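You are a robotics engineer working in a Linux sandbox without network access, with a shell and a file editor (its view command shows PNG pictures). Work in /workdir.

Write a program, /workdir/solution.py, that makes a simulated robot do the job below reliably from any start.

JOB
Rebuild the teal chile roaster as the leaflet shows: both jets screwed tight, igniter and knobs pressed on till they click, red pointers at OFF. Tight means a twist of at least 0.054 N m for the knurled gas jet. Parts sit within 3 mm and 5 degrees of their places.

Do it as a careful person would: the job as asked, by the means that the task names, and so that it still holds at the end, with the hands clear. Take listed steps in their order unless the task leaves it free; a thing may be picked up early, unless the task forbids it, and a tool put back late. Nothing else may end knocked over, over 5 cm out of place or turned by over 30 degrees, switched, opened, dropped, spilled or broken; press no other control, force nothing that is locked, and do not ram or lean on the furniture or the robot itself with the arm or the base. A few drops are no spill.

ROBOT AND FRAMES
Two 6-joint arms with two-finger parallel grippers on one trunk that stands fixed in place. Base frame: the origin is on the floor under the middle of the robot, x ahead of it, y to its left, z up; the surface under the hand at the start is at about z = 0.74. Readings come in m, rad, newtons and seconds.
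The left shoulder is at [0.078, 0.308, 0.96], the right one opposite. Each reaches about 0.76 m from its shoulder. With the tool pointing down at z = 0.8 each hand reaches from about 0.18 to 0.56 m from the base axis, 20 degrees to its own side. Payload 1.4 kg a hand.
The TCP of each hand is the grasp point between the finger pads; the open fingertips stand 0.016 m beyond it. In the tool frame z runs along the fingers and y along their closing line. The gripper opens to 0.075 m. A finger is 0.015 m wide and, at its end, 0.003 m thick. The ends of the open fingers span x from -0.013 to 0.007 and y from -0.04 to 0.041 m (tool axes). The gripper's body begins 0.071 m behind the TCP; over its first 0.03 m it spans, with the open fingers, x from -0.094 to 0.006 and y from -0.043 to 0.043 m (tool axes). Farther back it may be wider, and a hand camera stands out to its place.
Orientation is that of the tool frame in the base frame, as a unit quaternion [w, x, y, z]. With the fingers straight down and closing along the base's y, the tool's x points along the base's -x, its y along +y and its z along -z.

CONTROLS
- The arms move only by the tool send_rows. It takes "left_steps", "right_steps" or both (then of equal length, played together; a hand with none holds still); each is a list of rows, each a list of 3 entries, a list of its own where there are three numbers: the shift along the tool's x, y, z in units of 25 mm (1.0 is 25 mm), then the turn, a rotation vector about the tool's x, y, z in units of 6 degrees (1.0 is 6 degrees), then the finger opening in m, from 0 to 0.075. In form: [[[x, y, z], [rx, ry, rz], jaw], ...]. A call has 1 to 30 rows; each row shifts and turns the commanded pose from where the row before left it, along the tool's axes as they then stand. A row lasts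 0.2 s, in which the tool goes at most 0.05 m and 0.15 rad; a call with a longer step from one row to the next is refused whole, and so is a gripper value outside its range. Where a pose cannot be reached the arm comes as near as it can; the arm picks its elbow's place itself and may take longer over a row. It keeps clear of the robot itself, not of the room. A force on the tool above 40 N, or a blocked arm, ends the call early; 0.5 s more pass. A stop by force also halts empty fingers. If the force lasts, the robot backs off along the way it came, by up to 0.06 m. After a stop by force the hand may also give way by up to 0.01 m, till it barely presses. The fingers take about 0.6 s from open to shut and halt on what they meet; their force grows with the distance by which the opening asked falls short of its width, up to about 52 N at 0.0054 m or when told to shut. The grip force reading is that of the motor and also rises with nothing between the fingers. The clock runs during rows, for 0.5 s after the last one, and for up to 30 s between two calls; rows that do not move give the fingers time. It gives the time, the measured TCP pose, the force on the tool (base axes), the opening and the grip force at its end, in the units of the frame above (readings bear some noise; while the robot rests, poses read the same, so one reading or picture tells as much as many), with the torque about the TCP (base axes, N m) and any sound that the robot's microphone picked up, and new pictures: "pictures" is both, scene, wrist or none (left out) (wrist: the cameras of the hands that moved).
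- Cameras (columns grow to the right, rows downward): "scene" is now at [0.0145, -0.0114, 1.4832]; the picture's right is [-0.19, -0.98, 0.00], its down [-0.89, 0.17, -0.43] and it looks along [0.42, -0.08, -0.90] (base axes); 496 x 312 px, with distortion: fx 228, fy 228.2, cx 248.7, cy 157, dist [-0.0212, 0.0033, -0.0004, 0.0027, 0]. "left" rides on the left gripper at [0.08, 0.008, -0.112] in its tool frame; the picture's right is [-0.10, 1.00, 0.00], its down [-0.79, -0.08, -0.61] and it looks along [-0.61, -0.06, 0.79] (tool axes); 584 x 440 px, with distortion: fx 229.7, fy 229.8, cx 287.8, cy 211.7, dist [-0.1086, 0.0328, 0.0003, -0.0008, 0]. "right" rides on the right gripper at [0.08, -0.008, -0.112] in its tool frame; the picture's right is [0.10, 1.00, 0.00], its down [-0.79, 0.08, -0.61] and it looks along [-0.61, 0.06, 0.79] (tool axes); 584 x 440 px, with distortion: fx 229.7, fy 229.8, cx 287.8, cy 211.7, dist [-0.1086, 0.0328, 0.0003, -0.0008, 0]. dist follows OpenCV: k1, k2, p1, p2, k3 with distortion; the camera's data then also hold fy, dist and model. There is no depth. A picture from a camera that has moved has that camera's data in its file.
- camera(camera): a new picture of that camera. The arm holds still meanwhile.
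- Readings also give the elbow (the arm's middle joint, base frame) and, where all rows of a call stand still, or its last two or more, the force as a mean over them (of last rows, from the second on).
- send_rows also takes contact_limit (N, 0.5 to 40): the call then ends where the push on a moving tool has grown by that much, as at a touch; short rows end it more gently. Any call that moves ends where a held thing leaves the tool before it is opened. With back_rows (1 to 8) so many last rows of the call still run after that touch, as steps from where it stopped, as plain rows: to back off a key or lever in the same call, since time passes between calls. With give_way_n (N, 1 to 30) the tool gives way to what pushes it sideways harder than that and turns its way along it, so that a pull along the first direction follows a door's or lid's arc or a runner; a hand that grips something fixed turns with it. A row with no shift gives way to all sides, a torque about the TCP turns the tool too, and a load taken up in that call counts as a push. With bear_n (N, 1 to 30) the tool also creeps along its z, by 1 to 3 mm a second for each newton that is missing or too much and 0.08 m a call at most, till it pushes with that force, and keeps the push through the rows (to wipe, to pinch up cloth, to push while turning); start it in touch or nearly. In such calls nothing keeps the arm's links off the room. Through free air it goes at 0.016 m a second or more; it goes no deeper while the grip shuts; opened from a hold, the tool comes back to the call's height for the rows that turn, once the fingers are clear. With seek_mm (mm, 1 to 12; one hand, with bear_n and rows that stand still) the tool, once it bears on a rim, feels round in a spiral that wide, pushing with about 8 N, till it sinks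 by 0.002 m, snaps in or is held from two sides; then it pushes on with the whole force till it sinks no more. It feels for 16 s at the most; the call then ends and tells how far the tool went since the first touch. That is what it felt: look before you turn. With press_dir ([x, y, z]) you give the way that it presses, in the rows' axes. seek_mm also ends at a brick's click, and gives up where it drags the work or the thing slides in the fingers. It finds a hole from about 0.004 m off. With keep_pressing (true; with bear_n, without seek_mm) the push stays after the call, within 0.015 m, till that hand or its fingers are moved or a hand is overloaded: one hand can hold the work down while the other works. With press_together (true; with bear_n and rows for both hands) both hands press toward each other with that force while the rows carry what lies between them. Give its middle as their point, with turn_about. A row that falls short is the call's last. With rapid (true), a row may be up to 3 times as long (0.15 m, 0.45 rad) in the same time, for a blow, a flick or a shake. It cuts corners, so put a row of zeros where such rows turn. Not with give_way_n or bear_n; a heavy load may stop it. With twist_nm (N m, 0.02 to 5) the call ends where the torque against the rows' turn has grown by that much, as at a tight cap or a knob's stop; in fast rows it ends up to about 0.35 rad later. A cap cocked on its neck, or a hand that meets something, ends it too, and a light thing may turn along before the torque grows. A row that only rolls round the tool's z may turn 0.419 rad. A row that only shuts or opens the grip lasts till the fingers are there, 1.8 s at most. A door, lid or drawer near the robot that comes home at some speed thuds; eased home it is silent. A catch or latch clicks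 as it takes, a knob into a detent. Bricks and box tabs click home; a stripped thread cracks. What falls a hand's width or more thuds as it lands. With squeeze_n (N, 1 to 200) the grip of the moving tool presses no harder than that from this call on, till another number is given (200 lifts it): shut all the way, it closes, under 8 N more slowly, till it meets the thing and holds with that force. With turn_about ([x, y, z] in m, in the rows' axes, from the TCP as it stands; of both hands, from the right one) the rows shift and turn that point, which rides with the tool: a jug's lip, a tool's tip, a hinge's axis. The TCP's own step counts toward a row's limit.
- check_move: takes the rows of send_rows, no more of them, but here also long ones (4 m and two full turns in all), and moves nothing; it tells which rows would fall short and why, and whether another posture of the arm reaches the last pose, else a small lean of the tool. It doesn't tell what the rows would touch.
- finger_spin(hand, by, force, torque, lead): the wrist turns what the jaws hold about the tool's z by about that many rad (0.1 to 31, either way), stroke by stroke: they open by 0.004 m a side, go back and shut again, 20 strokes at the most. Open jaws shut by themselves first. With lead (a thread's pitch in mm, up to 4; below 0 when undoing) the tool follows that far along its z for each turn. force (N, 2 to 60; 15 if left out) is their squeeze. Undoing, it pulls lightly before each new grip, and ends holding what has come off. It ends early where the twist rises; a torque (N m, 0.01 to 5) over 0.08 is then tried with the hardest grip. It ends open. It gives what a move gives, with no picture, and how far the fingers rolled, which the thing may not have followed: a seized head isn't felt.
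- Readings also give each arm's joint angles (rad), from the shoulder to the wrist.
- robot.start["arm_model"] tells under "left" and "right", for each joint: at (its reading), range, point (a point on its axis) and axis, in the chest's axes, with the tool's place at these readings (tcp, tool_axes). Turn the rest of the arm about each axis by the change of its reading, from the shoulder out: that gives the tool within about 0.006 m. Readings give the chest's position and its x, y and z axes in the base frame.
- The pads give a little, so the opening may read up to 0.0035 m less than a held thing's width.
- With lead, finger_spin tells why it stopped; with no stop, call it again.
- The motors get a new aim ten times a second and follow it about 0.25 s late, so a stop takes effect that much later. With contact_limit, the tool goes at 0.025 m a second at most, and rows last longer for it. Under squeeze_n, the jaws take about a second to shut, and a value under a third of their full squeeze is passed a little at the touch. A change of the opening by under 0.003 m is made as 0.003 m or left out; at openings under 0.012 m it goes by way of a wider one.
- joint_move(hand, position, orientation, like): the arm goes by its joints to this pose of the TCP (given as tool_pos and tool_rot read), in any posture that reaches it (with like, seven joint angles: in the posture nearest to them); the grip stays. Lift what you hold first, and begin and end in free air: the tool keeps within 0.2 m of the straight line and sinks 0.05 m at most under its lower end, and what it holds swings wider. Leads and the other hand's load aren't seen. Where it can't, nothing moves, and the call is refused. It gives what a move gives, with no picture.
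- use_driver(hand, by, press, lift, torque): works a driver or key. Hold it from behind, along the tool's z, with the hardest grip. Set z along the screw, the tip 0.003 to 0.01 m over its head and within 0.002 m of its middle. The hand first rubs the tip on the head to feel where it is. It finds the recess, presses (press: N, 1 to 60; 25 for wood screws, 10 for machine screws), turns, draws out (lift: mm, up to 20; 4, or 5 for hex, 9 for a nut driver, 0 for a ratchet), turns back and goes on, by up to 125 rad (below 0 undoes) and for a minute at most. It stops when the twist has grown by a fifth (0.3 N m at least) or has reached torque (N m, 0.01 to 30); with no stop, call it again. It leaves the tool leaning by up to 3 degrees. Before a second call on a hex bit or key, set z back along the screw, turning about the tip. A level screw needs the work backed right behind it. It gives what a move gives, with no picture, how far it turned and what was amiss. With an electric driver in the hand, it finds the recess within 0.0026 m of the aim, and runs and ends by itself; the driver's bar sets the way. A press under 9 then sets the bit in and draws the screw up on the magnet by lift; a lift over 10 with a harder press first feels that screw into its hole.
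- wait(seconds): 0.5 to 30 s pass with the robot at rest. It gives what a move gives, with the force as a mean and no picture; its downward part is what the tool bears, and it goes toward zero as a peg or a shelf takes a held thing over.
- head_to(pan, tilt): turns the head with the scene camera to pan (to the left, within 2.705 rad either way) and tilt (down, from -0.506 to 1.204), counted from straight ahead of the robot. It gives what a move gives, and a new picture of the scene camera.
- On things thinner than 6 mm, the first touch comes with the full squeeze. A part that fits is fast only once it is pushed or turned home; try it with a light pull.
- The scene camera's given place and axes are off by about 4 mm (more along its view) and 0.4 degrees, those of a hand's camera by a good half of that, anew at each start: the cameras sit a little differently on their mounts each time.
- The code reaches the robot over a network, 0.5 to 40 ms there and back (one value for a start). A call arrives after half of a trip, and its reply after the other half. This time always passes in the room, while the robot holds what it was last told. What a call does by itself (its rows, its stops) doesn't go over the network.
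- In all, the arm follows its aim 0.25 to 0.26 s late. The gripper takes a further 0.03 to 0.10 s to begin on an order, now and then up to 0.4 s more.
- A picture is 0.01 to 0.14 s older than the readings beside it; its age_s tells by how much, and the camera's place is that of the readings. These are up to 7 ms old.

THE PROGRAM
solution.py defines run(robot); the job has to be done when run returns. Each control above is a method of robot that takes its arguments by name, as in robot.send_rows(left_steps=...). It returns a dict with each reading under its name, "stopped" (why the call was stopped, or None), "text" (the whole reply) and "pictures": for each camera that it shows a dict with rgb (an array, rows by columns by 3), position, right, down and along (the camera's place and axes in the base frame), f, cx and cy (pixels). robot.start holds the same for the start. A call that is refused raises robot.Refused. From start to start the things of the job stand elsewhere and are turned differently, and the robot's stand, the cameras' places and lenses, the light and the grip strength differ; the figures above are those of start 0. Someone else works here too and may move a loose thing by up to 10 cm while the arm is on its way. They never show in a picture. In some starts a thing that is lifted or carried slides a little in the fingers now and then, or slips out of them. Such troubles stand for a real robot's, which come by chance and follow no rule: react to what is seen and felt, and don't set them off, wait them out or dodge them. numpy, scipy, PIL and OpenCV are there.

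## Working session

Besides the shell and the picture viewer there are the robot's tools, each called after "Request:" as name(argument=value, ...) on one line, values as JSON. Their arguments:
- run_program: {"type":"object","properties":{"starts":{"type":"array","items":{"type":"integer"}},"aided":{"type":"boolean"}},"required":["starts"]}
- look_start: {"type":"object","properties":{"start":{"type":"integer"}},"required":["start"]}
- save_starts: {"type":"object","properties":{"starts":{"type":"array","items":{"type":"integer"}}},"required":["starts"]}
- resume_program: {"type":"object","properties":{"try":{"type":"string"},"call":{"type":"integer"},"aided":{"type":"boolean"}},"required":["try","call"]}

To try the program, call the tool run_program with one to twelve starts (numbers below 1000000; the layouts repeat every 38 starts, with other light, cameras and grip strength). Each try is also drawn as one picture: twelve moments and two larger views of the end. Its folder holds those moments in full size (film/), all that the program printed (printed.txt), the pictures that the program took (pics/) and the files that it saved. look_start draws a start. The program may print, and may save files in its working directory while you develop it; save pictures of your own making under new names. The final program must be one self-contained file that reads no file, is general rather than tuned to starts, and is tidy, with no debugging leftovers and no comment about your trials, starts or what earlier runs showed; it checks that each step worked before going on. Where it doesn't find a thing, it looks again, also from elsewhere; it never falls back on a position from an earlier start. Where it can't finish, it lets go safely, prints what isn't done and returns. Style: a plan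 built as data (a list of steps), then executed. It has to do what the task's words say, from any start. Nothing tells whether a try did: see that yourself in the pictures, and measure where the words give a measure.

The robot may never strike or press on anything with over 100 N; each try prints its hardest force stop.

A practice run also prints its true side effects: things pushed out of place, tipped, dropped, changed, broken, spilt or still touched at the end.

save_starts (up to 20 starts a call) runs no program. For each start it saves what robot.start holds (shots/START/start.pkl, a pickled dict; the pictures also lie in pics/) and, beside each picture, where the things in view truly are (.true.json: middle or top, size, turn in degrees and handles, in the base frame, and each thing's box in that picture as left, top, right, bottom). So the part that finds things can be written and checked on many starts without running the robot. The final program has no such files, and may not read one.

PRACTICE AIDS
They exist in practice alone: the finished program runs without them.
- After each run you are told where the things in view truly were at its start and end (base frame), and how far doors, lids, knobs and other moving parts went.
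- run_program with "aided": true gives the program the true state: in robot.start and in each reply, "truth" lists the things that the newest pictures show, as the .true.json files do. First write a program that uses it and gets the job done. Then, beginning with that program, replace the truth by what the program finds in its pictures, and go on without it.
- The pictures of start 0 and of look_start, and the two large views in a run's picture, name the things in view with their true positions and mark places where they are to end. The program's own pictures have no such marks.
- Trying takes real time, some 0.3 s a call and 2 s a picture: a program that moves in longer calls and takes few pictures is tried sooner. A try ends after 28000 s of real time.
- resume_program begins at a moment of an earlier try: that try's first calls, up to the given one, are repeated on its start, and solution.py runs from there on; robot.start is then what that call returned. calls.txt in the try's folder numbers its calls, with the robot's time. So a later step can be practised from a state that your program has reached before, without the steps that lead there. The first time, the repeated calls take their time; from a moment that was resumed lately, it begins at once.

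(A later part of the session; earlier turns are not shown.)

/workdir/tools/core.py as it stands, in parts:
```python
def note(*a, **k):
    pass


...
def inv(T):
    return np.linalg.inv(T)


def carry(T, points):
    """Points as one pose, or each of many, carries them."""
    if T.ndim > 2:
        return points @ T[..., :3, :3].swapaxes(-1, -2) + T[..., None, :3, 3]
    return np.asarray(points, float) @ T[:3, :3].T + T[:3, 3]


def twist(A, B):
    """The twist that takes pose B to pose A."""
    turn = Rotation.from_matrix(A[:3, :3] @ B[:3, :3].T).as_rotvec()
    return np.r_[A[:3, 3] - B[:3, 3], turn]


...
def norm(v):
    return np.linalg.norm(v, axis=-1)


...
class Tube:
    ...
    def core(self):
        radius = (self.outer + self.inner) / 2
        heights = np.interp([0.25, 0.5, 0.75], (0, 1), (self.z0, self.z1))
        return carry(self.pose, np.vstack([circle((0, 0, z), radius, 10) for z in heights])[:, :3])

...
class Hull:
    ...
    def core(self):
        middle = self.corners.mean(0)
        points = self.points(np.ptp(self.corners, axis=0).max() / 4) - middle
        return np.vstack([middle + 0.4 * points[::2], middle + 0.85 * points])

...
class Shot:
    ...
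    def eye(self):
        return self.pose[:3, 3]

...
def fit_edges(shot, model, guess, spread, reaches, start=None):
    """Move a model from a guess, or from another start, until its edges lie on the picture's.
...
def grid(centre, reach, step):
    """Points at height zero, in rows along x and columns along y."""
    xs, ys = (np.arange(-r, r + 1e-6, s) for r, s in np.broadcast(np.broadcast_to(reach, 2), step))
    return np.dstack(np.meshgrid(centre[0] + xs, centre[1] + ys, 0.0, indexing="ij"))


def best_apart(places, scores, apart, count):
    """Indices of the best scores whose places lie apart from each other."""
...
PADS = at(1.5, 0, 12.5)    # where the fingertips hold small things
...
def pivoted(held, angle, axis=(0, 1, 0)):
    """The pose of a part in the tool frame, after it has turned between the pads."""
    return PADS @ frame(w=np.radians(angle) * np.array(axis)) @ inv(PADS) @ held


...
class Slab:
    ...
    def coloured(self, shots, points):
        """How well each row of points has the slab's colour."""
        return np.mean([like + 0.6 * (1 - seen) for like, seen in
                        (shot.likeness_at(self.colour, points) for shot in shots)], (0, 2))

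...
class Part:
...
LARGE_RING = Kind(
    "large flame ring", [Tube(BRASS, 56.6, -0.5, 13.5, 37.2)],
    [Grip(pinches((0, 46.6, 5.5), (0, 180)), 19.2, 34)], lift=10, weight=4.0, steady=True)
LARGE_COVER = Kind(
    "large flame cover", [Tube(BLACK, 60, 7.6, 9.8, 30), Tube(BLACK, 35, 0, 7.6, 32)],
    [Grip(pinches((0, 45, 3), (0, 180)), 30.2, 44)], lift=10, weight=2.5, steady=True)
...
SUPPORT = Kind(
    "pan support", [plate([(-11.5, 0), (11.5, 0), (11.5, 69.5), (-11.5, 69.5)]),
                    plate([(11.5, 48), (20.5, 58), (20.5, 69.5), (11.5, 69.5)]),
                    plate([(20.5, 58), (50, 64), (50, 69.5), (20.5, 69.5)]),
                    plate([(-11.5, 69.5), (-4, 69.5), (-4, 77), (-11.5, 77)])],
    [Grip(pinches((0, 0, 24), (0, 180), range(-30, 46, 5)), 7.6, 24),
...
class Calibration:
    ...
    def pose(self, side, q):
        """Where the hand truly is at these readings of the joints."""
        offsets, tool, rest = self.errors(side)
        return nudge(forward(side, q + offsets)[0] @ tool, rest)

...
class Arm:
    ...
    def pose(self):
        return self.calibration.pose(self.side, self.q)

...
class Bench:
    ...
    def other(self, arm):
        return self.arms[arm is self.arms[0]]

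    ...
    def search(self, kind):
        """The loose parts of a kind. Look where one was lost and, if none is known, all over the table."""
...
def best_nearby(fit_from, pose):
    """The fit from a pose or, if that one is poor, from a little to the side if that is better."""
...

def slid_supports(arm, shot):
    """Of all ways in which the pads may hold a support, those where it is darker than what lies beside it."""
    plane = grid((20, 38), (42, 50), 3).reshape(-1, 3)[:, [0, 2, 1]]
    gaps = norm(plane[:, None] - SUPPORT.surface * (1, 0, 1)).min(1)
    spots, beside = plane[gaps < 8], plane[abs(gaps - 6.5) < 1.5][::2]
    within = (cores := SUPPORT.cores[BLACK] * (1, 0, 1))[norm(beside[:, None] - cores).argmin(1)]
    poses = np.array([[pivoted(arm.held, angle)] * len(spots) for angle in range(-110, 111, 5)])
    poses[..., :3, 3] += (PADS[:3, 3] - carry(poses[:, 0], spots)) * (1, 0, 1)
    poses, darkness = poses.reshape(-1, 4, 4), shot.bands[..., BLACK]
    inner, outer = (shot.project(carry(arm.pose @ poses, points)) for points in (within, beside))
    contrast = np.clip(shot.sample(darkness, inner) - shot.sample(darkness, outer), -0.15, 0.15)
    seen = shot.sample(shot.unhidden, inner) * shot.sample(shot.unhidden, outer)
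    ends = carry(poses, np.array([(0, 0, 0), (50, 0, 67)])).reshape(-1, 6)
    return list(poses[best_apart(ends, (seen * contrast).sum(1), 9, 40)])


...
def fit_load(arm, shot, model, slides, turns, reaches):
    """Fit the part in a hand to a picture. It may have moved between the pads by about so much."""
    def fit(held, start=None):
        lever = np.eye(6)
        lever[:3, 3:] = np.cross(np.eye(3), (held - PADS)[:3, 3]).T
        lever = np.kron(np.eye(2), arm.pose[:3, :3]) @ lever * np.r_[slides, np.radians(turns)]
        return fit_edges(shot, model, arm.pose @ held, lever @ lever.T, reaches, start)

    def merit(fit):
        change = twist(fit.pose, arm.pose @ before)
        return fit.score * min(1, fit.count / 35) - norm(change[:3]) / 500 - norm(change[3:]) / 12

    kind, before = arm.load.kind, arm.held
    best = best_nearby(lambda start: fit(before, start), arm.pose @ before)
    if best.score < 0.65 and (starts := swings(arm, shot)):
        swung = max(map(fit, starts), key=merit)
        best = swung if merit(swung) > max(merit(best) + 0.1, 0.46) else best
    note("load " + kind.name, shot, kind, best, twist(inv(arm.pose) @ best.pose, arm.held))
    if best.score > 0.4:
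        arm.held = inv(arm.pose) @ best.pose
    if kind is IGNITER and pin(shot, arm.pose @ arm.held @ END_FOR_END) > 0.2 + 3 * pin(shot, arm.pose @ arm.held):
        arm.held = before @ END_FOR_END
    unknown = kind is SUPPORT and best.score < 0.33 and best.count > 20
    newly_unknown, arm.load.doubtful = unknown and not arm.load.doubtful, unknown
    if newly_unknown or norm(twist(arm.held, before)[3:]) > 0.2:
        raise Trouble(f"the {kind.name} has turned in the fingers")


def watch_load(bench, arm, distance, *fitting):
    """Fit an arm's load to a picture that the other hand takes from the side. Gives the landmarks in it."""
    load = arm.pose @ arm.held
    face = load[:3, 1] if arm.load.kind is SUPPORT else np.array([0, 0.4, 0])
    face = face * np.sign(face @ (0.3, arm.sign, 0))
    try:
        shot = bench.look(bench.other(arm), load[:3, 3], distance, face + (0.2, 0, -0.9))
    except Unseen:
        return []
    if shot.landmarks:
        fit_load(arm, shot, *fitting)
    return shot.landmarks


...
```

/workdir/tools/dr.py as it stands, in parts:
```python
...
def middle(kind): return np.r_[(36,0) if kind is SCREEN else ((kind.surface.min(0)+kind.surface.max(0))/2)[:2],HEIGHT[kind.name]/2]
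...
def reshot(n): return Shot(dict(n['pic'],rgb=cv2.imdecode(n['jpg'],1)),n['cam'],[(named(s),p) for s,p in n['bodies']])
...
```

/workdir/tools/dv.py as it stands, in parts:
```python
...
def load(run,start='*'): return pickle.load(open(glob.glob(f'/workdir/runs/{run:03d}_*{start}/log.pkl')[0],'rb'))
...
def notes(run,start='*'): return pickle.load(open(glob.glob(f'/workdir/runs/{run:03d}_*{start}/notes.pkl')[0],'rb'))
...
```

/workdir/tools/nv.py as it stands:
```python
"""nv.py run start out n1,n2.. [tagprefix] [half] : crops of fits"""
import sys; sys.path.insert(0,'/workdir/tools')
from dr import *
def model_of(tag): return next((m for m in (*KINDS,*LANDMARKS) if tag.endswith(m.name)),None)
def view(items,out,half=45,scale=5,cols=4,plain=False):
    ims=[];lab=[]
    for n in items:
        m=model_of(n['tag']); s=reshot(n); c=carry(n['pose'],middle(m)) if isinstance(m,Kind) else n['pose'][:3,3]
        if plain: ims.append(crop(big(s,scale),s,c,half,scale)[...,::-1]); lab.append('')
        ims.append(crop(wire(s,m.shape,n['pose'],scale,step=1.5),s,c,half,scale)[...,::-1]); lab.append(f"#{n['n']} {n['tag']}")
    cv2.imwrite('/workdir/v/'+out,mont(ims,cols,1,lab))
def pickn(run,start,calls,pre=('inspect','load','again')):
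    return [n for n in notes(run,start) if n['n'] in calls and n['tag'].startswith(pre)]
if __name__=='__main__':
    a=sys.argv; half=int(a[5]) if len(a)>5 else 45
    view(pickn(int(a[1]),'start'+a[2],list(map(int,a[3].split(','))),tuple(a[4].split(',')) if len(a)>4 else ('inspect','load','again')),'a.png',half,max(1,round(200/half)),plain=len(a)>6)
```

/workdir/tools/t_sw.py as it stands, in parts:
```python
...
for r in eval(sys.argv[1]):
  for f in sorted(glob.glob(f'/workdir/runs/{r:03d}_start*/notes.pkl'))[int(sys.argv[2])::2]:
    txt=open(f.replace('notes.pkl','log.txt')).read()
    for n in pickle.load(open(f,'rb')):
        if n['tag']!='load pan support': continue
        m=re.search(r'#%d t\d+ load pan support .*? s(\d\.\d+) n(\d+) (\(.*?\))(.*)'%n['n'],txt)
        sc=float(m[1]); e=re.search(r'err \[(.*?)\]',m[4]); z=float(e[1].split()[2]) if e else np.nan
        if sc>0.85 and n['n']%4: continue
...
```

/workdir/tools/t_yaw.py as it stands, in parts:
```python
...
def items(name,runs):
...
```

```bash
cd /workdir; cp -r src src_055pre; cat src/52_models.py; grep -n "def pivoted" -A8 src/*.py; grep -n "def best_apart" -A14 src/*.py
```

```text
# ------------------------------------------------- finding things in pictures

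def halo(solid, attitude=np.eye(4)):
    """Points around a solid, where its colour should have ended."""
    points = carry(attitude, solid.points(5))
    low, size = points.min(0), np.ptp(points, axis=0)
    rim = outline(shadow(points) * (1, 1, 0), size.max() / 6)
    margin = 3 + 0.3 * size[2] + 0.05 * size[:2].min()
    return rim[:, :3] + margin * np.cross(rim[:, 3:], (0, 0, 1)) + (0, 0, low[2] + size[2] / 2)


class Model:
    """A shape to look for. Its first solid is the one that tells most."""

    swell = 0.5    # pixels

    def __init__(self, name, shape):
        self.name, self.shape = name, shape
        self.cores = {}
        for colour in dict.fromkeys(solid.colour for solid in shape):
            points = np.vstack([solid.core() for solid in shape if solid.colour == colour])
            self.cores[colour] = np.random.default_rng(0).permutation(points)[:60]

    def measure(self, shot, pose, reach):
        """Points on the outline, and how far and how clearly the picture shows it beside them."""
        eye, own, others = carry(inv(pose), shot.eye), [(self.shape, pose)], shot.others(self.shape)
        step = 2.5 * norm(eye) / shot.focal[0]
        edges = carry_edges(pose, np.vstack([solid.edges(eye, step) for solid in self.shape]))
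        edges = edges[shot.sees(edges[:, :3], self.shape, pose, slack=0.2)]
        if len(edges) < 6:
            raise Unseen(f"the {self.name} is out of view")
        pixels, normals = edge_normals(shot, edges)
        left, right = (cast(own, shot.eye, shot.rays(pixels + k * normals))[1] for k in (1, -1))
        outward, inside = normals * np.where(left < right, -1, 1)[:, None], np.minimum(left, right)
        behind = cast(own + others, shot.eye, shot.rays(pixels + 2 * outward))[1]
        keep = (left != right) & ~((inside == BLACK) & np.isin(behind, (BLACK, FINGER)))
        if keep.sum() < 6:
            raise Unseen(f"the {self.name} is hidden")
        edges, pixels, outward, inside, behind = (a[keep] for a in (edges, pixels, outward, inside, behind))
        profile = edge_profiles(shot, shot.bands, pixels, outward, reach)
        rise = profile[:, 5:-1] - profile[:, 1:-5]
        response = np.where(behind < inside, 1, -1)[:, None] * rise[np.arange(len(edges)), :,
                                                                     np.minimum(inside, behind)]
        return edges[:, :3], pixels, outward, *best_peaks(response + 0.3 * abs(rise[..., BLACK]), reach)

    def likeness(self, shot, attitude, places=np.zeros((1, 3))):
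        """How well the colours in a picture suit this attitude at each of many places."""
        def share(colour, points):
            like, seen = shot.likeness_at(colour, places[:, None] + points)
            return like.sum(1) / np.maximum(seen.sum(1), 0.6 * len(points))

        first, *others = (share(colour, carry(attitude, points))
                          for colour, points in self.cores.items())
        return first + 0.3 * sum(others) - share(self.shape[0].colour, halo(self.shape[0], attitude))

    def guesses(self, shot, attitudes, places, count):
        """The likeliest poses among these attitudes at these places."""
        colour, poses, scores = self.shape[0].colour, [], []
        for attitude in attitudes:
            probes = places[:, None] + carry(attitude, self.cores[colour][:8])
            likely = places[shot.likeness_at(colour, probes)[0].mean(1) > 0.25]
            if len(likely):
                scores.append(self.likeness(shot, attitude, likely))
                poses.append(attitude + np.pad(likely[..., None], ((0, 0), (0, 1), (3, 0))))
        if not poses:
            return []
        scores, poses = np.concatenate(scores), np.concatenate(poses)
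        apart = 4 + 0.15 * np.ptp(self.cores[colour], axis=0).max()
        return [poses[k] for k in best_apart(poses[:, :3, 3], scores, apart, count) if scores[k] > 0.4]


@dataclass(eq=False)
class Slab:
    """The flat body of a part, by whose outline it is found however it lies."""

    colour: int
    place: np.ndarray    # of its middle plane, in the part's frame
    thickness: float
    rim: np.ndarray      # its edges in that plane
    spots: np.ndarray    # points inside them
    marks: np.ndarray    # points in the part's frame that tell its poses apart

    @classmethod
    def of(cls, tube):
        return cls(tube.colour, at(0, 0, (tube.z0 + tube.z1) / 2), tube.z1 - tube.z0, circle((0, 0, 0), tube.outer, 4),
                   circle((0, 0, 0), 0.75 * tube.outer, 20)[:, :3], np.array([(0, 0, -20), (0, 0, 35)]))

    def coloured(self, shots, points):
        """How well each row of points has the slab's colour."""
        return np.mean([like + 0.6 * (1 - seen) for like, seen in
                        (shot.likeness_at(self.colour, points) for shot in shots)], (0, 2))

    def outlined(self, shot, poses, blur):
        """How much of the slab's outline a picture shows, for each of many poses."""
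        slopes = np.dstack(np.gradient(3 * shot.bands[..., self.colour])[::-1])
        beside = cv2.dilate(shot.likeness[self.colour], np.ones((5, 5))) * shot.unhidden
        slopes = cv2.GaussianBlur(slopes * (beside / np.maximum(norm(slopes), 0.15))[..., None], (0, 0), blur)
        slopes /= np.maximum(norm(slopes), 1.2 / blur)[..., None]
        # Where a side is in view, the outline is the far edge of it.
        eye = carry(inv(poses), shot.eye[None])
        face, side = np.sign(eye[..., 2]), np.sign(np.cross(eye - self.rim[:, :3], self.rim[:, 3:])[..., 2])
        points = self.rim[:, :3] - (face * side)[..., None] * (0, 0, self.thickness / 2)
        pixels = shot.project(carry(poses, points))
        along = shot.project(carry(poses, points + self.rim[:, 3:])) - pixels
        slopes, along = shot.sample(slopes, pixels), along / norm(along).max(1)[:, None, None]
        across = face * (slopes[..., 0] * along[..., 1] - slopes[..., 1] * along[..., 0])
        return np.maximum(0, across - 0.7 * abs((slopes * along).sum(-1))).mean(1)

    def merits(self, shots, poses, blur=1.5):
        """How well each of many poses of the part suits these pictures."""
        poses = poses @ self.place
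        return (np.mean([self.outlined(shot, poses, blur) for shot in shots], 0)
                + 0.3 * self.coloured(shots, carry(poses, self.spots)))

    def guesses(self, shots, point):
        """Poses of the part at any slant around a point. Random ones are sifted and varied, round by round."""
        rng, spots = np.random.default_rng(0), carry(self.place, self.spots)
        places = point + rng.uniform((-65, -65, -25), (65, 65, 50), (60000, 3))
        places = places[np.argsort(rng.normal(self.coloured(shots, places[:, None]), 0.03))[-1500:]]
        poses = moved(np.eye(4), spots[2], rng.choice(places, 150000) - spots[2], rng.normal(0, 9, (150000, 3)))
        poses = poses[np.argsort(self.coloured(shots, carry(poses, spots)))[-15000:]]
        for size in np.geomspace(1, 0.15, 10):
            marks, merits = carry(poses, self.marks).reshape(len(poses), -1), self.merits(shots, poses, 1 + 3 * size)
            best = poses[best_apart(marks, merits, 12, int(20 + 280 * size ** 2))]
            steps = rng.normal(0, size, (30 * len(best), 6))
            poses = np.vstack([best, moved(best.repeat(30, 0), spots.mean(0), 3 * steps[:, :3], 0.15 * steps[:, 3:])])
        return best[:8]


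class Landmark(Model):
    """A wooden thing that lies on the table and helps to calibrate the arms."""

    level = TABLE

    def candidates(self, shot, guess, reach, step, turns, count):
        places = grid(guess[:2, 3], reach, step).reshape(-1, 3) + (0, 0, TABLE)
        return self.guesses(shot, [at(0, 0, 0, yaw_of(guess) + a) for a in turns], places, count)


BOARD_TOP = 6.0
BOARD = Landmark("board", [box(WOOD, (-150, 150), (-137.5, 137.5), (0, BOARD_TOP))])
STAND = Landmark("stand", [box(WOOD, (-42.5, 42.5), (-135, 135), (0, 22))])
# Other people's things lie to the left of the board: low ones first, then tall ones.
KEEP_OUT = [box(WOOD, (-190, 250), (141, 400), (0, 45)), box(WOOD, (-190, 250), (177, 400), (0, 195))]


src/51_hand.py:46:def pivoted(held, angle, axis=(0, 1, 0)):
src/51_hand.py-47-    """The pose of a part in the tool frame, after it has turned between the pads."""
src/51_hand.py-48-    return PADS @ frame(w=np.radians(angle) * np.array(axis)) @ inv(PADS) @ held
src/51_hand.py-49-
src/51_hand.py-50-
src/51_hand.py-51-def pinch(point, yaw, lean=0.0):
src/51_hand.py-52-    """The hand pose whose fingertips straddle an upright line and just reach down to a point."""
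src/51_hand.py-53-    rise = 3.5 * np.cos(np.radians(lean)) + 5 * abs(np.sin(np.radians(lean)))
src/51_hand.py-54-    return hand_pose(np.add(point, (0, 0, rise)), yaw, lean) @ inv(PADS)
src/40_vision.py:197:def best_apart(places, scores, apart, count):
src/40_vision.py-198-    """Indices of the best scores whose places lie apart from each other."""
src/40_vision.py-199-    scores, chosen = scores.copy(), []
src/40_vision.py-200-    while len(chosen) < count and scores.max(initial=-np.inf) > -np.inf:
src/40_vision.py-201-        chosen.append(scores.argmax())
src/40_vision.py-202-        scores[norm(places - places[chosen[-1]]) < apart] = -np.inf
src/40_vision.py-203-    return chosen
src/40_vision.py-204-
src/40_vision.py-205-
```

```bash
cd /workdir; cat > /tmp/e1.py <<'EOF'
from ed import sub
import re
s=open('/workdir/src/84_skills.py').read()
a=s.index('def slid_supports'); b=s.index('def watch_load')
new='''def slip_costs(before, helds):
    """How far-fetched it is that a part has moved so between the pads."""
    slide = norm(carry(inv(helds), PADS[None, :3, 3])[:, 0] - carry(inv(before), PADS[:3, 3]))
    return slide / 130 + Rotation.from_matrix((helds @ inv(before))[:, :3, :3]).magnitude() / 8


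def slid_supports(arm, shot):
    """Of all ways in which the pads may hold a support, those that suit a picture best."""
    slab, plane = SUPPORT.slab, grid((20, 38), (42, 50), 2).reshape(-1, 3)[:, [0, 2, 1]]
    spots = plane[norm(plane[:, None] - SUPPORT.surface * (1, 0, 1)).min(1) < 8]
    helds = np.array([[pivoted(arm.held, angle)] * len(spots) for angle in range(-110, 111, 4)])
    helds[..., :3, 3] += (PADS[:3, 3] - carry(helds[:, 0], spots)) * (1, 0, 1)
    helds = helds.reshape(-1, 4, 4)
    costs = slip_costs(arm.held, helds)
    likely = np.argsort(slab.coloured([shot], carry(arm.pose @ helds @ slab.place, slab.spots)) - costs / 3)[-12000:]
    helds, merits = helds[likely], slab.merits([shot], arm.pose @ helds[likely], 2) - costs[likely] / 2
    return list(helds[best_apart(carry(helds, slab.marks).reshape(-1, 9), merits, 7, 14)])


def swings(arm, shot, score):
    """Poses in the tool frame to which a load that is held far from its middle may have swung or slid."""
    if arm.load.kind is SUPPORT and score < 0.85:
        return slid_supports(arm, shot)
    if arm.load.kind in (LARGE_RING, LARGE_COVER) and score < 0.65:
        axis = np.cross(arm.pose[2, :3], (arm.held - PADS)[:3, 3])
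        return [pivoted(arm.held, angle, axis / norm(axis)) for angle in (-10, -5, 5, 10, 15, 20)]
    return []


def fit_load(arm, shot, model, slides, turns, reaches):
    """Fit the part in a hand to a picture. It may have moved between the pads by about so much."""
    def fit(held, start=None):
        lever = np.eye(6)
        lever[:3, 3:] = np.cross(np.eye(3), (held - PADS)[:3, 3]).T
        lever = np.kron(np.eye(2), arm.pose[:3, :3]) @ lever * np.r_[slides, np.radians(turns)]
        return fit_edges(shot, model, arm.pose @ held, lever @ lever.T, reaches, start)

    def merit(fit):
        outlined = kind.slab.merits([shot], fit.pose[None], 1.2)[0] if kind is SUPPORT else 0
        return fit.score * min(1, fit.count / 35) + outlined - slip_costs(before, inv(arm.pose) @ fit.pose[None])[0]

    kind, before = arm.load.kind, arm.held
    best = best_nearby(lambda start: fit(before, start), arm.pose @ before)
    if swung := [other for other in map(fit, swings(arm, shot, best.score)) if other.score > 0.46]:
        best = max(best, *swung, key=lambda other: merit(other) + 0.08 * (other is best))
'''
a2=s.index('    note("load " + kind.name')
s=s[:a]+new+s[a2:]
open('/workdir/src/84_skills.py','w').write(s)
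EOF
PYTHONPATH=$PYTHONPATH:/workdir/tools python /tmp/e1.py; python tools/build.py
cat > tools/t_sw3.py <<'EOF'
import sys; sys.path.insert(0,'/workdir/tools')
from nv import *
import core,re
class A: pass
res=[]; last=[None]
core.note=lambda tag,shot,kind,best,*a: last.__setitem__(0,best)
for r in eval(sys.argv[1]):
  for f in sorted(glob.glob(f'/workdir/runs/{r:03d}_start*/notes.pkl'))[int(sys.argv[2])::2]:
    txt=open(f.replace('notes.pkl','log.txt')).read()
    for n in pickle.load(open(f,'rb')):
        if n['tag']!='load pan support': continue
        m=re.search(r'#%d t\d+ load pan support .*? s(\d\.\d+) n(\d+) (\(.*?\))(.*)'%n['n'],txt)
        sc=float(m[1]); e=re.search(r'err \[(.*?)\]',m[4]); z=float(e[1].split()[2]) if e else np.nan
        if sc>0.85 and n['n']%4: continue
        s=reshot(n); hands=[p for nm,p in n['bodies'] if isinstance(nm,int)]
        if len(hands)<2: continue
        a=A(); a.pose=hands[1]
        sup=[p for nm,p in n['bodies'] if nm=='pan support']; before=min(sup,key=lambda p:norm((p-a.pose)[:3,3]))
        a.held=inv(a.pose)@before; t=time.time(); a.load=Part(SUPPORT,before)
        try: fit_load(a,s,SUPPORT,(3, 0.1, 3), (0.1, 3, 0.1), (6, 4, 3, 2, 2))
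        except Unseen: continue
        except Trouble: pass
        res.append(dict(run=f.split('/')[-2],n=n,z=z,sc=sc,before=before,fit=last[0],t=time.time()-t))
pickle.dump(res,open('sx%s.pkl'%sys.argv[2],'wb')); print(len(res),np.mean([r['t'] for r in res]))
EOF
cat > tools/t_sw4.py <<'EOF'
from nv import *
res=pickle.load(open('sx0.pkl','rb'))+pickle.load(open('sx1.pkl','rb')); items=[]
for r in sorted(res,key=lambda r:(r['run'],r['n']['n'])):
    F=r['fit']; d=twist(F.pose,r['n']['pose'])
    dz=(carry(F.pose,middle(SUPPORT))-carry(r['n']['pose'],middle(SUPPORT)))[2]
    if norm(d[:3])>3 or abs(r['z'])>6:
        print(len(items),r['run'],r['n']['n'],'z%.0f>%.0f'%(r['z'],r['z']+dz),'old %.2f new %.2f/%d'%(r['sc'],F.score,F.count),'%.0fmm %.0fdeg'%(norm(d[:3]),np.degrees(norm(d[3:]))))
        items.append(dict(r['n'],pose=F.pose))
view(items[-40:],'a.png',60,2,cols=8)
EOF
cd tools; python -c "
import pickle
r=pickle.load(open('sw0.pkl','rb')) if False else None" ; ls ../runs | sed 's/_.*//' | uniq | tail -12 | tr '\n' ' '; (python t_sw3.py "[46,47,48,49,50,51,52,53,54]" 0 & python t_sw3.py "[46,47,48,49,50,51,52,53,54]" 1; wait); python t_sw4.py
```

```text
2629 lines
043 044 045 046 047 048 049 050 051 052 053 054 95 0.859743941457648
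98 0.8424536330359322
0 046_start11 706 z5>-14 old 0.61 new 0.91/30 19mm 2deg
1 046_start11 778 z3>-2 old 0.76 new 0.70/33 5mm 0deg
2 046_start11 813 z4>-10 old 0.78 new 0.95/32 15mm 2deg
3 046_start19 688 z1>-3 old 0.66 new 0.78/36 6mm 5deg
4 046_start23 860 z1>-11 old 0.66 new 0.82/27 12mm 2deg
5 046_start27 717 z3>-7 old 0.61 new 0.81/31 11mm 3deg
6 046_start27 920 z3>-10 old 0.74 new 0.72/32 13mm 1deg
7 046_start29 780 z2>-1 old 0.78 new 0.83/35 3mm 0deg
8 046_start32 841 z2>-10 old 0.64 new 0.90/21 12mm 1deg
9 046_start32 967 z8>-8 old 0.67 new 0.90/29 16mm 2deg
10 046_start32 1001 z2>-9 old 0.70 new 0.92/21 12mm 2deg
11 046_start33 983 z1>-10 old 0.70 new 0.84/25 11mm 1deg
12 049_start27 655 z8>-3 old 0.55 new 0.60/45 10mm 6deg
13 049_start27 713 z1>-3 old 0.56 new 0.88/43 6mm 4deg
14 049_start27 841 z2>-5 old 0.84 new 0.98/57 7mm 1deg
15 049_start32 803 z6>-3 old 0.61 new 0.76/33 8mm 1deg
16 049_start35 938 z8>1 old 0.49 new 0.59/38 7mm 2deg
17 049_start35 970 z8>-2 old 0.47 new 0.74/38 10mm 0deg
18 049_start35 1044 z2>-19 old 0.58 new 0.64/36 22mm 2deg
19 052_start24 914 z-9>-9 old 0.36 new 0.71/37 19mm 31deg
20 052_start35 673 z6>-11 old 0.41 new 0.63/24 15mm 4deg
21 052_start35 701 z7>-4 old 0.72 new 0.64/31 10mm 2deg
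22 052_start8 946 z8>-1 old 0.62 new 0.82/67 9mm 1deg
23 053_start37 132 z32>-2 old 0.28 new 0.98/43 27mm 27deg
24 053_start37 189 z11>-4 old 0.27 new 0.97/35 37mm 25deg
25 053_start8 173 z9>0 old 0.57 new 0.88/78 8mm 3deg
26 053_start8 248 z22>-1 old 0.24 new 0.94/50 17mm 16deg
27 053_start8 307 z25>-0 old 0.23 new 0.96/54 18mm 20deg
28 053_start8 373 z26>-1 old 0.22 new 0.85/79 40mm 65deg
29 053_start8 428 z39>26 old 0.30 new 0.16/32 26mm 44deg
30 053_start8 485 z37>25 old 0.26 new 0.08/32 22mm 43deg
31 053_start8 555 z36>2 old 0.54 new 0.72/83 36mm 65deg
32 053_start8 565 z37>3 old 0.48 new 0.70/82 38mm 66deg
33 053_start8 623 z34>2 old 0.19 new 0.68/78 34mm 59deg
34 053_start9 154 z38>-12 old 0.37 new 0.64/44 57mm 1deg
35 053_start9 211 z36>-9 old 0.40 new 0.70/40 54mm 1deg
36 053_start9 221 z25>37 old 0.27 new 0.18/44 19mm 36deg
37 053_start9 278 z12>17 old 0.21 new 0.10/42 6mm 12deg
38 053_start9 312 z7>41 old 0.38 new 0.54/76 37mm 7deg
39 053_start9 477 z-6>1 old 0.34 new 0.80/60 90mm 78deg
40 054_start13 922 z19>-0 old 0.15 new 0.98/41 18mm 60deg
41 054_start13 967 z9>-2 old 0.07 new 0.84/44 18mm 46deg
42 054_start13 1029 z-1>-32 old 0.20 new 0.50/30 31mm 80deg
43 054_start17 795 z2>-10 old 0.55 new 0.52/33 11mm 3deg
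44 054_start17 846 z33>0 old 0.47 new 0.88/43 19mm 29deg
45 054_start17 854 z33>-0 old 0.46 new 0.79/34 21mm 26deg
46 054_start17 869 z-16>-0 old 0.62 new 0.90/35 16mm 7deg
47 054_start17 877 z-16>-0 old 0.48 new 0.94/48 16mm 3deg
48 054_start2 715 z-24>1 old 0.67 new 0.80/36 24mm 4deg
49 054_start2 755 z8>-16 old 0.33 new 0.50/41 11mm 28deg
50 054_start26 747 z9>-1 old 0.74 new 0.80/46 10mm 1deg
51 054_start28 670 z21>-1 old 0.13 new 0.93/44 24mm 69deg
52 054_start28 713 z3>-2 old 0.14 new 0.95/56 21mm 42deg
53 054_start28 828 z7>7 old 0.64 new 0.64/69 0mm 0deg
54 054_start4 624 z2>-15 old 0.61 new 0.80/30 12mm 14deg
55 054_start4 756 z11>-1 old 0.59 new 0.81/34 12mm 0deg
56 054_start4 830 z16>0 old 0.63 new 0.86/32 16mm 0deg
57 054_start4 902 z16>0 old 0.49 new 0.76/43 16mm 1deg
58 054_start4 912 z11>4 old 0.72 new 1.00/55 7mm 0deg
59 054_start4 987 z9>1 old 0.70 new 0.91/56 8mm 0deg
```

```bash
cd /workdir/tools; cat nv.py; cat > /tmp/v.py <<'EOF'
from nv import *
res=pickle.load(open('sx0.pkl','rb'))+pickle.load(open('sx1.pkl','rb')); items=[]
for r in sorted(res,key=lambda r:(r['run'],r['n']['n'])):
    F=r['fit']; d=twist(F.pose,r['n']['pose'])
    if norm(d[:3])>3 or abs(r['z'])>6: items.append(r)
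out=[]
for k in (0,2,4,8,9,14,18,20,54,56): out+=[items[k]['n'],dict(items[k]['n'],pose=items[k]['fit'].pose)]
view(out,'a.png',55,3,cols=4)
EOF
PYTHONPATH=$PYTHONPATH:/workdir/tools python /tmp/v.py
```

```text
"""nv.py run start out n1,n2.. [tagprefix] [half] : crops of fits"""
import sys; sys.path.insert(0,'/workdir/tools')
from dr import *
def model_of(tag): return next((m for m in (*KINDS,*LANDMARKS) if tag.endswith(m.name)),None)
def view(items,out,half=45,scale=5,cols=4,plain=False):
    ims=[];lab=[]
    for n in items:
        m=model_of(n['tag']); s=reshot(n); c=carry(n['pose'],middle(m)) if isinstance(m,Kind) else n['pose'][:3,3]
        if plain: ims.append(crop(big(s,scale),s,c,half,scale)[...,::-1]); lab.append('')
        ims.append(crop(wire(s,m.shape,n['pose'],scale,step=1.5),s,c,half,scale)[...,::-1]); lab.append(f"#{n['n']} {n['tag']}")
    cv2.imwrite('/workdir/v/'+out,mont(ims,cols,1,lab))
def pickn(run,start,calls,pre=('inspect','load','again')):
    return [n for n in notes(run,start) if n['n'] in calls and n['tag'].startswith(pre)]
if __name__=='__main__':
    a=sys.argv; half=int(a[5]) if len(a)>5 else 45
    view(pickn(int(a[1]),'start'+a[2],list(map(int,a[3].split(','))),tuple(a[4].split(',')) if len(a)>4 else ('inspect','load','again')),'a.png',half,max(1,round(200/half)),plain=len(a)>6)
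```

View /workdir/v/a.png

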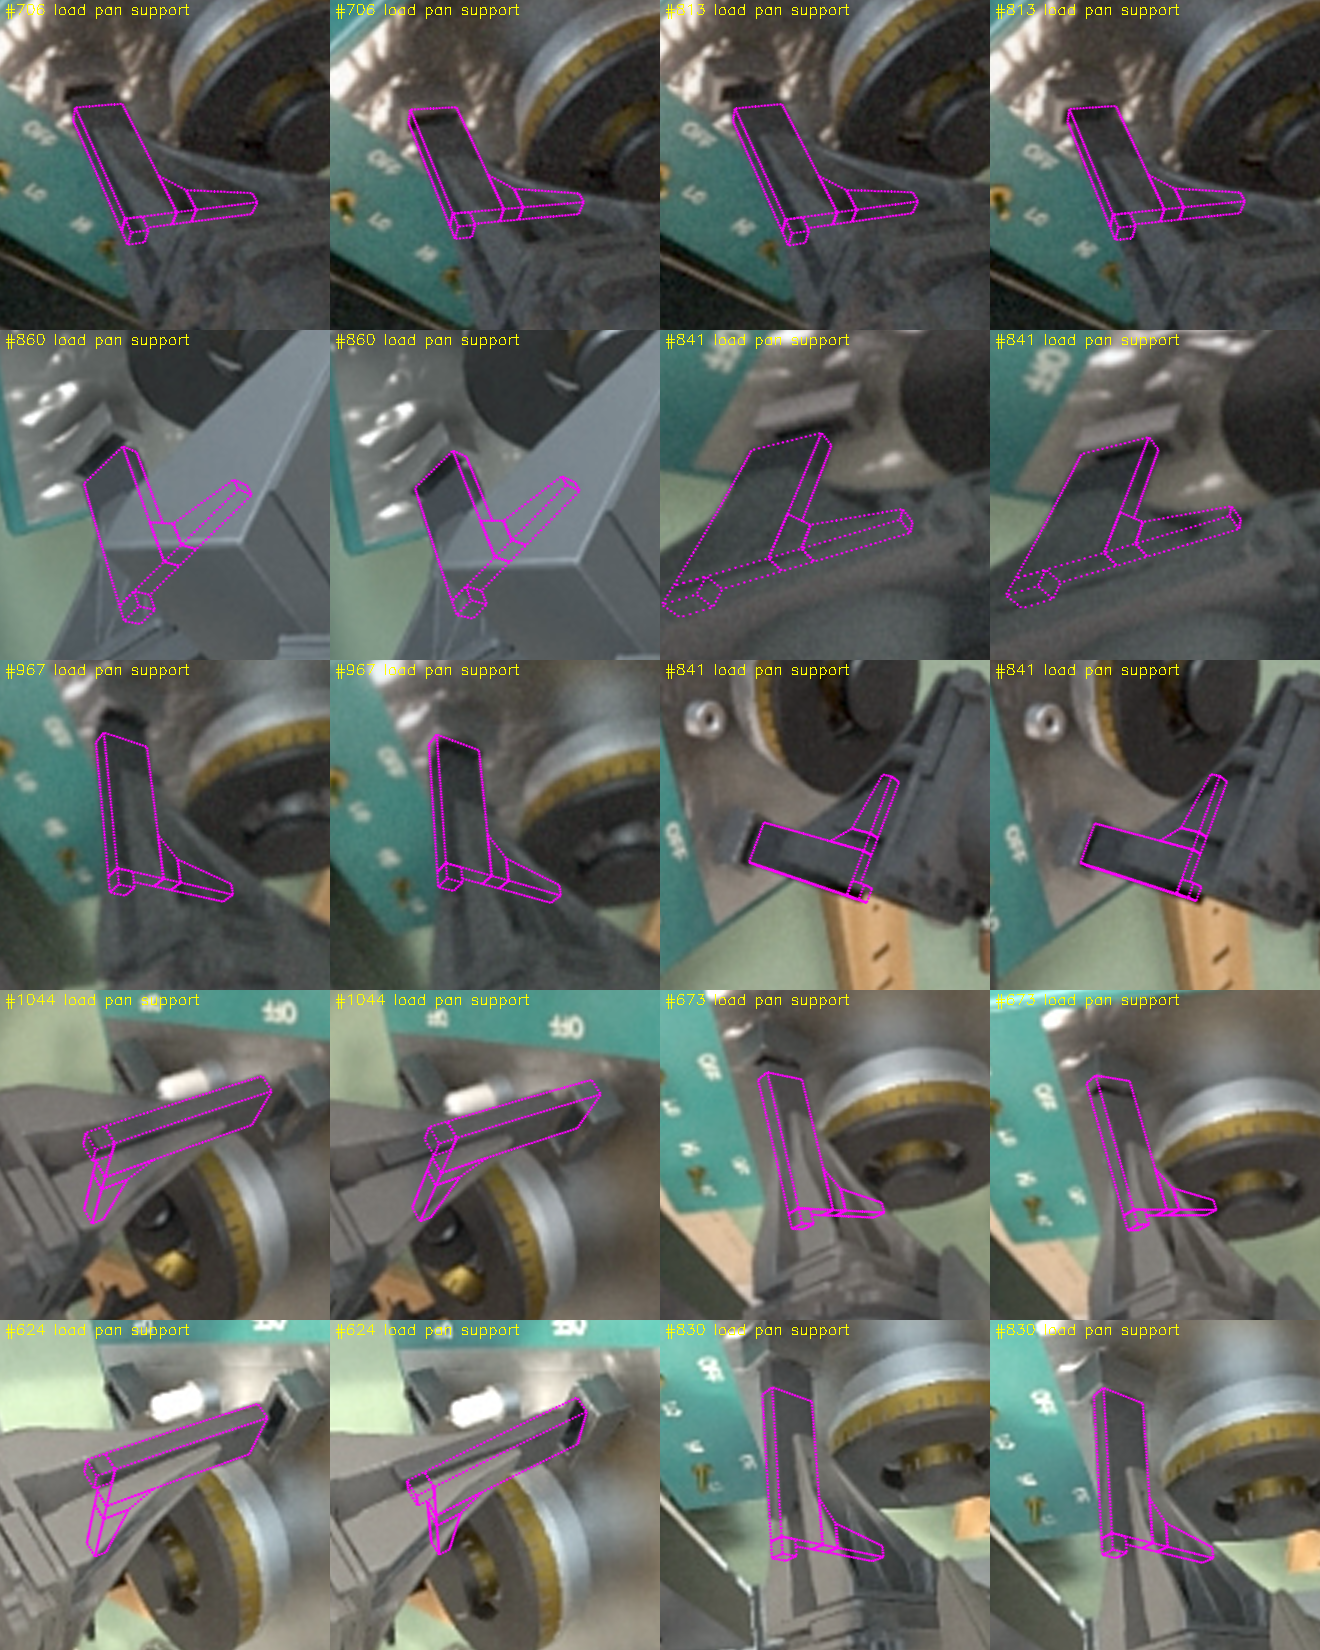

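```bash
cd /workdir; cat src/50_roaster.py; cat src/40_vision.py
```

```text
# ------------------------------------------------------------- the roaster
# Its frame: origin in the middle of the burner on the top face, x toward the
# back, y to the left of someone who stands at the knobs.

STUDS = [(0.0, 22.3), (0.0, -22.3)]
SOCKET = (-75.1, 0.0)
STEMS = [(-139.8, 56.0), (-139.8, -56.0)]
SLOT_ANGLES = (45, 135, 225, 315)


class Roaster:
    name, level, swell = "roaster", 800.0, 0.001
    body = [box(TEAL, (-175, 110), (-125, 125), (-54, -1)),
            box(METAL, (-99, 104), (-118, 118), (-2, -0.7))]
    fittings = ([Tube(METAL, 45, 0, 6.6, 40.2), Tube(METAL, 9.4, 0, 8.7, pose=at(*SOCKET, 0))]
                + [Tube(BRASS, 5.5, 110, 130, pose=at(0, -70, -29) @ ALONG_X)]
                + [Tube(BRASS, 3, 0, 9, pose=at(*p, 0)) for p in STUDS]
                + [Tube(BRASS, 3, 0, 17, pose=at(*p, 0)) for p in STEMS]
                + [box(METAL, (86, 117), (-7.5, 7.5), (0, 16.3), at(0, 0, 0, a))
                   for a in SLOT_ANGLES])
    shape = body + fittings

    def __init__(self):
        """Rows of point, tangent, band, order (1 a step, 2 a line) and sign."""
        def oblong(x0, x1, half, z, step):
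            return outline(np.array([(x0, -half, z), (x1, -half, z),
                                     (x1, half, z), (x0, half, z)]), step)

        plain, dark, paint = (BLACK, 1, 0), (BLACK, 1, 1), (BLACK, 2, -1)
        marks = [(oblong(-99.2, 104.3, 118.1, -0.7, 6), (TEAL, 1, -1)),
                 (circle((0, 0, 6.6), 45.1, 6), plain), (circle((0, 0, 6.6), 40.2, 5), plain),
                 (circle((*SOCKET, 8.7), 2.8, 2), dark), (circle((*SOCKET, 8.7), 9.4, 4), plain)]
        marks += [(carry_edges(at(0, 0, 0, a), oblong(89.6, 113.7, 3.75, 16.3, 3)), dark)
                  for a in SLOT_ANGLES]
        strokes = [(-2.1, 37.6, 7.1, 37.6), (-2.1, 31, 7.1, 31), (-2.1, 26, 7.1, 26),
                   (2.5, 35.8, 2.5, 32.8), (-0.6, -25.5, 5.2, -25.5), (-0.6, -26.5, -0.6, -30.5),
                   (27.9, 0.6, 34.3, 0.6), (34.3, -0.4, 34.3, -3.9),
                   (27.9, -6.4, 34.3, -6.4), (34.3, -7.4, 34.3, -10.9)]
        lettering = np.vstack([segment((a, b, 0), (c, d, 0), 2.5) for a, b, c, d in strokes]
                              + [circle((2.3, -35, 0), 2.9, 3), circle((31.1, 7.1, 0), 3.2, 3)])
        for stem in STEMS:
            marks += [(circle((*stem, 0.3), 6.9, 3), (BRASS, 1, 1)),
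                      (carry_edges(at(*stem, 0), lettering), paint)]
        self.edges = np.vstack([np.c_[rows, np.tile(kind, (len(rows), 1))] for rows, kind in marks])

    def measure(self, shot, pose, reach):
        edges = carry_edges(pose, self.edges)
        edges = edges[shot.sees(edges[:, :3], self.shape, pose, slack=3)]
        if len(edges) < 10:
            raise Unseen("the roaster is out of view")
        pixels, normals = edge_normals(shot, edges)
        band, order, sign = edges[:, 6].astype(int), edges[:, 7:8], edges[:, 8:9]
        profile = edge_profiles(shot, shot.bands, pixels, normals, reach)
        profile = profile[np.arange(len(edges)), :, band]
        response = np.where(order == 1, profile[:, 5:-1] - profile[:, 1:-5],
                            profile[:, 3:-3] - (profile[:, 6:] + profile[:, :-6]) / 2)
        response = np.where(sign == 0, abs(response), response * sign)
        return edges[:, :3], pixels, normals, *best_peaks(response, reach)

    def candidates(self, shot, guess, reach, step, turns, count):
        """The poses around a guess at which the teal in the picture fits best."""
        offsets, poses, scores = grid((0, 0), reach, step).reshape(-1, 3), [], []
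        for turn in turns:
            pose = guess @ at(0, 0, 0, turn)
            points = carry(pose, grid((-32, 0), (216, 180), 12).reshape(-1, 3))
            points = points[shot.sees(points, self.shape, pose, slack=40)]
            if len(points) == 0:
                raise Unseen("the roaster is out of view")
            rays = (points - shot.eye) / norm(points - shot.eye)[:, None]
            depth, colour = cast([(self.body, pose)], shot.eye, rays)
            points[colour != NOTHING] = (shot.eye + rays * depth[:, None])[colour != NOTHING]
            teal, _ = shot.likeness_at(TEAL, points + offsets[:, None])
            scores.append(teal @ np.where(colour == TEAL, 1.0, -0.7) / max(1, (colour == TEAL).sum()))
            poses += [frame(offset) @ pose for offset in offsets]
        scores, poses = np.concatenate(scores), np.array(poses)
        return poses[best_apart(poses[:, :3, 3], scores, 2 * step, count)]


ROASTER = Roaster()


# ------------------------------------------------------------------ vision

# Colours of solids. Where two meet, the edge is told by the first of them.
RED, BRASS, WHITE, BLACK, METAL, TEAL, WOOD, FINGER, NOTHING = range(9)
TABLE_GREEN = np.array([106, 128, 110], np.float32)


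def ramp(x, low, high):
    return np.clip((x - low) / (high - low), 0, 1)


def camera_pose(picture):
    T = frame(1000 * np.array(picture["position"]))
    axes = np.transpose([picture["right"], picture["down"], picture["along"]])
    T[:3, :3] = Rotation.from_matrix(axes).as_matrix()
    return T


class Shot:
    """A picture, its camera's pose, and the known bodies that may hide things in it."""

    def __init__(self, picture, pose, bodies=()):
        self.rgb, self.pose, self.bodies = picture["rgb"], pose, list(bodies)
        self.focal = np.array([picture["f"], picture.get("fy", picture["f"])])
        self.centre = np.array([picture["cx"], picture["cy"]])
        self.dist = np.array(picture.get("dist", np.zeros(5)), float)
        self.bands, self.likeness = colour_maps(self.rgb)
        self.landmarks = []    # those that were made out in it

    @property
    def eye(self):
        return self.pose[:3, 3]

    def project(self, points):
        Y = (np.asarray(points, float) - self.eye) @ self.pose[:3, :3]
        depth = np.maximum(Y[..., 2], 0.3 * norm(Y))
        x, y = Y[..., 0] / depth, Y[..., 1] / depth
        r2 = x * x + y * y
        k1, k2, p1, p2, k3 = self.dist
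        gain = 1 + r2 * (k1 + r2 * (k2 + r2 * k3))
        u = x * gain + 2 * p1 * x * y + p2 * (r2 + 2 * x * x)
        v = y * gain + 2 * p2 * x * y + p1 * (r2 + 2 * y * y)
        return np.stack([u, v], -1) * self.focal + self.centre

    def rays(self, pixels):
        flat = ((np.asarray(pixels, float) - self.centre) / self.focal).reshape(-1, 1, 2)
        flat = cv2.undistortPoints(flat, np.eye(3), self.dist)[:, 0]
        rays = np.c_[flat, np.ones(len(flat))] @ self.pose[:3, :3].T
        return rays / norm(rays)[:, None]

    def inside(self, pixels, border=3):
        size = np.array(self.rgb.shape[1::-1])
        return ((pixels >= border) & (pixels < size - border)).all(-1)

    def sample(self, image, pixels):
        """Values of an image at a two-dimensional array of pixel positions."""
        return np.concatenate([cv2.remap(image, np.float32(pixels[k:k + 30000]), None, cv2.INTER_LINEAR,
                                         borderMode=cv2.BORDER_REPLICATE)
                               for k in range(0, len(pixels), 30000)])

    def others(self, shape):
        return [body for body in self.bodies if body[0][0] is not shape[0]]

    def sees(self, points, shape, pose=None, slack=1.0):
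        """Which points on a shape lie in the picture, unhidden. Given its pose, it hides some itself."""
        bodies = self.others(shape) + ([] if pose is None else [(shape, pose)])
        rays = points - self.eye
        depth, _ = cast(bodies, self.eye, rays / norm(rays)[:, None])
        return self.inside(self.project(points)) & (depth > norm(rays) - slack)

    @cached_property
    def unhidden(self):
        """An image that is 1 where the hands are out of the way."""
        pixels = np.mgrid[2:self.rgb.shape[1]:4, 2:self.rgb.shape[0]:4].T
        _, colour = cast([body for body in self.bodies if body[0][0].colour == FINGER], self.eye, self.rays(pixels))
        free = cv2.erode(np.float32(colour != FINGER).reshape(pixels.shape[:2]), np.ones((3, 3)))
        return cv2.resize(free, self.rgb.shape[1::-1])

    def blank(self, bodies):
        """Take the colours of known bodies out, so that nothing else is found in them."""
        for shape, pose in bodies:
            for solid in shape:
                rim = cv2.convexHull(np.int32(self.project(carry(pose, solid.points(10))).round()))
                cv2.fillConvexPoly(self.likeness[solid.colour], rim, 0)
                cv2.polylines(self.likeness[solid.colour], [rim], True, 0, 4)

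    def likeness_at(self, colour, points):
        """How like a colour a two-dimensional array of points looks, and which are in view."""
        pixels = self.project(points)
        seen = self.sample(self.unhidden, pixels) * self.inside(pixels)
        return self.sample(self.likeness[colour], pixels) * seen, seen


def colour_maps(rgb):
    """For each colour, a band in which it stands out and each pixel's likeness to it."""
    rgb = cv2.GaussianBlur(rgb.astype(np.float32), (0, 0), 0.7)
    r, g, b = cv2.split(rgb)
    table = rgb[(g > 1.1 * r) & (g < 1.5 * r) & (g > 1.02 * b)]
    r, g, b = cv2.split(rgb * TABLE_GREEN / np.median([*table[::20], *[TABLE_GREEN] * 50], 0))
    level = (r + g + b) / 3 + 12
    red, yellow = (r - g) / level, (r + 0.5 * g - 1.5 * b) / (1.5 * level)
    teal, light, pale = (g + b - 2 * r) / (2 * level), np.log(level / 127), np.log((b + 12) / 122)
    tint = np.hypot(2 * red, yellow)
    bands = {RED: red / 2, BRASS: yellow, WHITE: pale, BLACK: -light, METAL: -tint,
             TEAL: teal, WOOD: red}
    grey = ramp(red, -0.125, -0.07) * ramp(tint, 0.42, 0.28)
    likeness = {RED: ramp(red, 0.3, 0.6), BRASS: ramp(yellow, 0.52, 0.68),
                WHITE: grey * ramp(tint, 0.33, 0.22) * ramp(light, -0.5, -0.1),
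                BLACK: grey * ramp(light, -0.3, -0.6),
                METAL: grey * ramp(light, -0.9, -0.5), TEAL: ramp(teal, 0.35, 0.55),
                WOOD: ramp(red, 0.03, 0.12)}
    return np.dstack([bands[colour] for colour in range(FINGER)]), likeness


def edge_normals(shot, edges):
    """Pixel positions of edge points, and unit vectors toward the edges' left."""
    pixels = shot.project(edges[:, :3])
    along = shot.project(edges[:, :3] + 0.1 * edges[:, 3:6]) - pixels
    along /= norm(along)[:, None] + 1e-12
    return pixels, np.c_[along[:, 1], -along[:, 0]]


def edge_profiles(shot, image, pixels, normals, reach):
    """The image across each edge point, in half pixels, smoothed along the edge."""
    steps = np.arange(-reach - 2, reach + 2.01, 0.5)
    across = pixels[:, None] + steps[:, None] * normals[:, None]
    along = 0.8 * np.c_[-normals[:, 1], normals[:, 0]][:, None]
    return sum(shot.sample(image, across + k * along) for k in (-1, 0, 1)) / 3


def best_peaks(response, reach):
    """Offset in pixels and weight of the best peak near the middle of each row."""
    steps = 0.5 * (np.arange(response.shape[1]) - (response.shape[1] - 1) / 2)
    middle = response[:, 1:-1]
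    peaks = (middle >= response[:, :-2]) & (middle > response[:, 2:])
    merit = np.where(peaks, middle * np.exp(-(steps[1:-1] / reach) ** 2), 0)
    rows, best = np.arange(len(response)), merit.argmax(1) + 1
    before, peak, after = (response[rows, best + k] for k in (-1, 0, 1))
    found = merit.max(1) > 0
    offset = steps[best] + 0.25 * (before - after) / np.minimum(before - 2 * peak + after, -1e-9)
    return np.where(found, offset, 0), np.where(found, ramp(peak, 0, 0.15) ** 2, 0)


@dataclass
class Fit:
    pose: np.ndarray
    score: float           # the share of the model's edges that were found in place
    count: int             # how many of its edge points were in view
    information: np.ndarray


def fit_edges(shot, model, guess, spread, reaches, start=None):
    """Move a model from a guess, or from another start, until its edges lie on the picture's.

    spread is the covariance of the guess, and reaches are the distances in
    pixels over which edges are looked for, round by round. Blur may swell or
    shrink the whole outline a little, which is fitted along with the pose."""
    pose, prior = guess if start is None else start, block_diag(inv(spread), model.swell ** -2)
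    for reach in reaches:
        try:
            points, pixels, normals, offset, weight = model.measure(shot, pose, reach)
        except Unseen:
            return Fit(guess, 0.0, 0, 0 * spread)
        shifts = np.stack([((shot.project(points + 0.1 * e) - pixels) * normals).sum(1) / 0.1
                           for e in np.eye(3)], 1)
        J = np.c_[shifts, np.cross(points - pose[:3, 3], shifts), np.ones(len(points))]
        step, pull = np.zeros(7), prior @ np.r_[twist(pose, guess), 0]
        for k in range(6):
            scale = max(0.6, 0.6 * reach * 0.7 ** k)
            robust = weight / (1 + ((offset - J @ step) / scale) ** 2) ** 2
            information = J.T @ (J * robust[:, None])
            step = np.linalg.solve(information + prior, J.T @ (robust * offset) - pull)
        pose = nudge(pose, step[:6])
    score = weight[abs(offset - J @ step) < 1].sum() / max(20, len(weight))
    information -= np.outer(information[6], information[6]) / (information + prior)[6, 6]
    return Fit(pose, score, len(weight), information[:6, :6])


def fit_views(shots, model, guess, spread):
    """The pose near a guess that suits several pictures together, and the fit to each of them."""
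    fits = [fit_edges(shot, model, guess, spread, (6, 4, 2, 2)) for shot in shots]
    pull = sum((fit.information + inv(spread)) @ twist(fit.pose, guess) for fit in fits)
    return nudge(guess, inv(sum(fit.information for fit in fits) + inv(spread)) @ pull), fits


def spread(shift, height, tilt, turn):
    """Covariance of a pose from its deviations in mm and degrees."""
    return np.diag(np.r_[shift, shift, height, np.radians([tilt, tilt, turn])] ** 2)


def grid(centre, reach, step):
    """Points at height zero, in rows along x and columns along y."""
    xs, ys = (np.arange(-r, r + 1e-6, s) for r, s in np.broadcast(np.broadcast_to(reach, 2), step))
    return np.dstack(np.meshgrid(centre[0] + xs, centre[1] + ys, 0.0, indexing="ij"))


def best_apart(places, scores, apart, count):
    """Indices of the best scores whose places lie apart from each other."""
    scores, chosen = scores.copy(), []
    while len(chosen) < count and scores.max(initial=-np.inf) > -np.inf:
        chosen.append(scores.argmax())
        scores[norm(places - places[chosen[-1]]) < apart] = -np.inf
    return chosen
```

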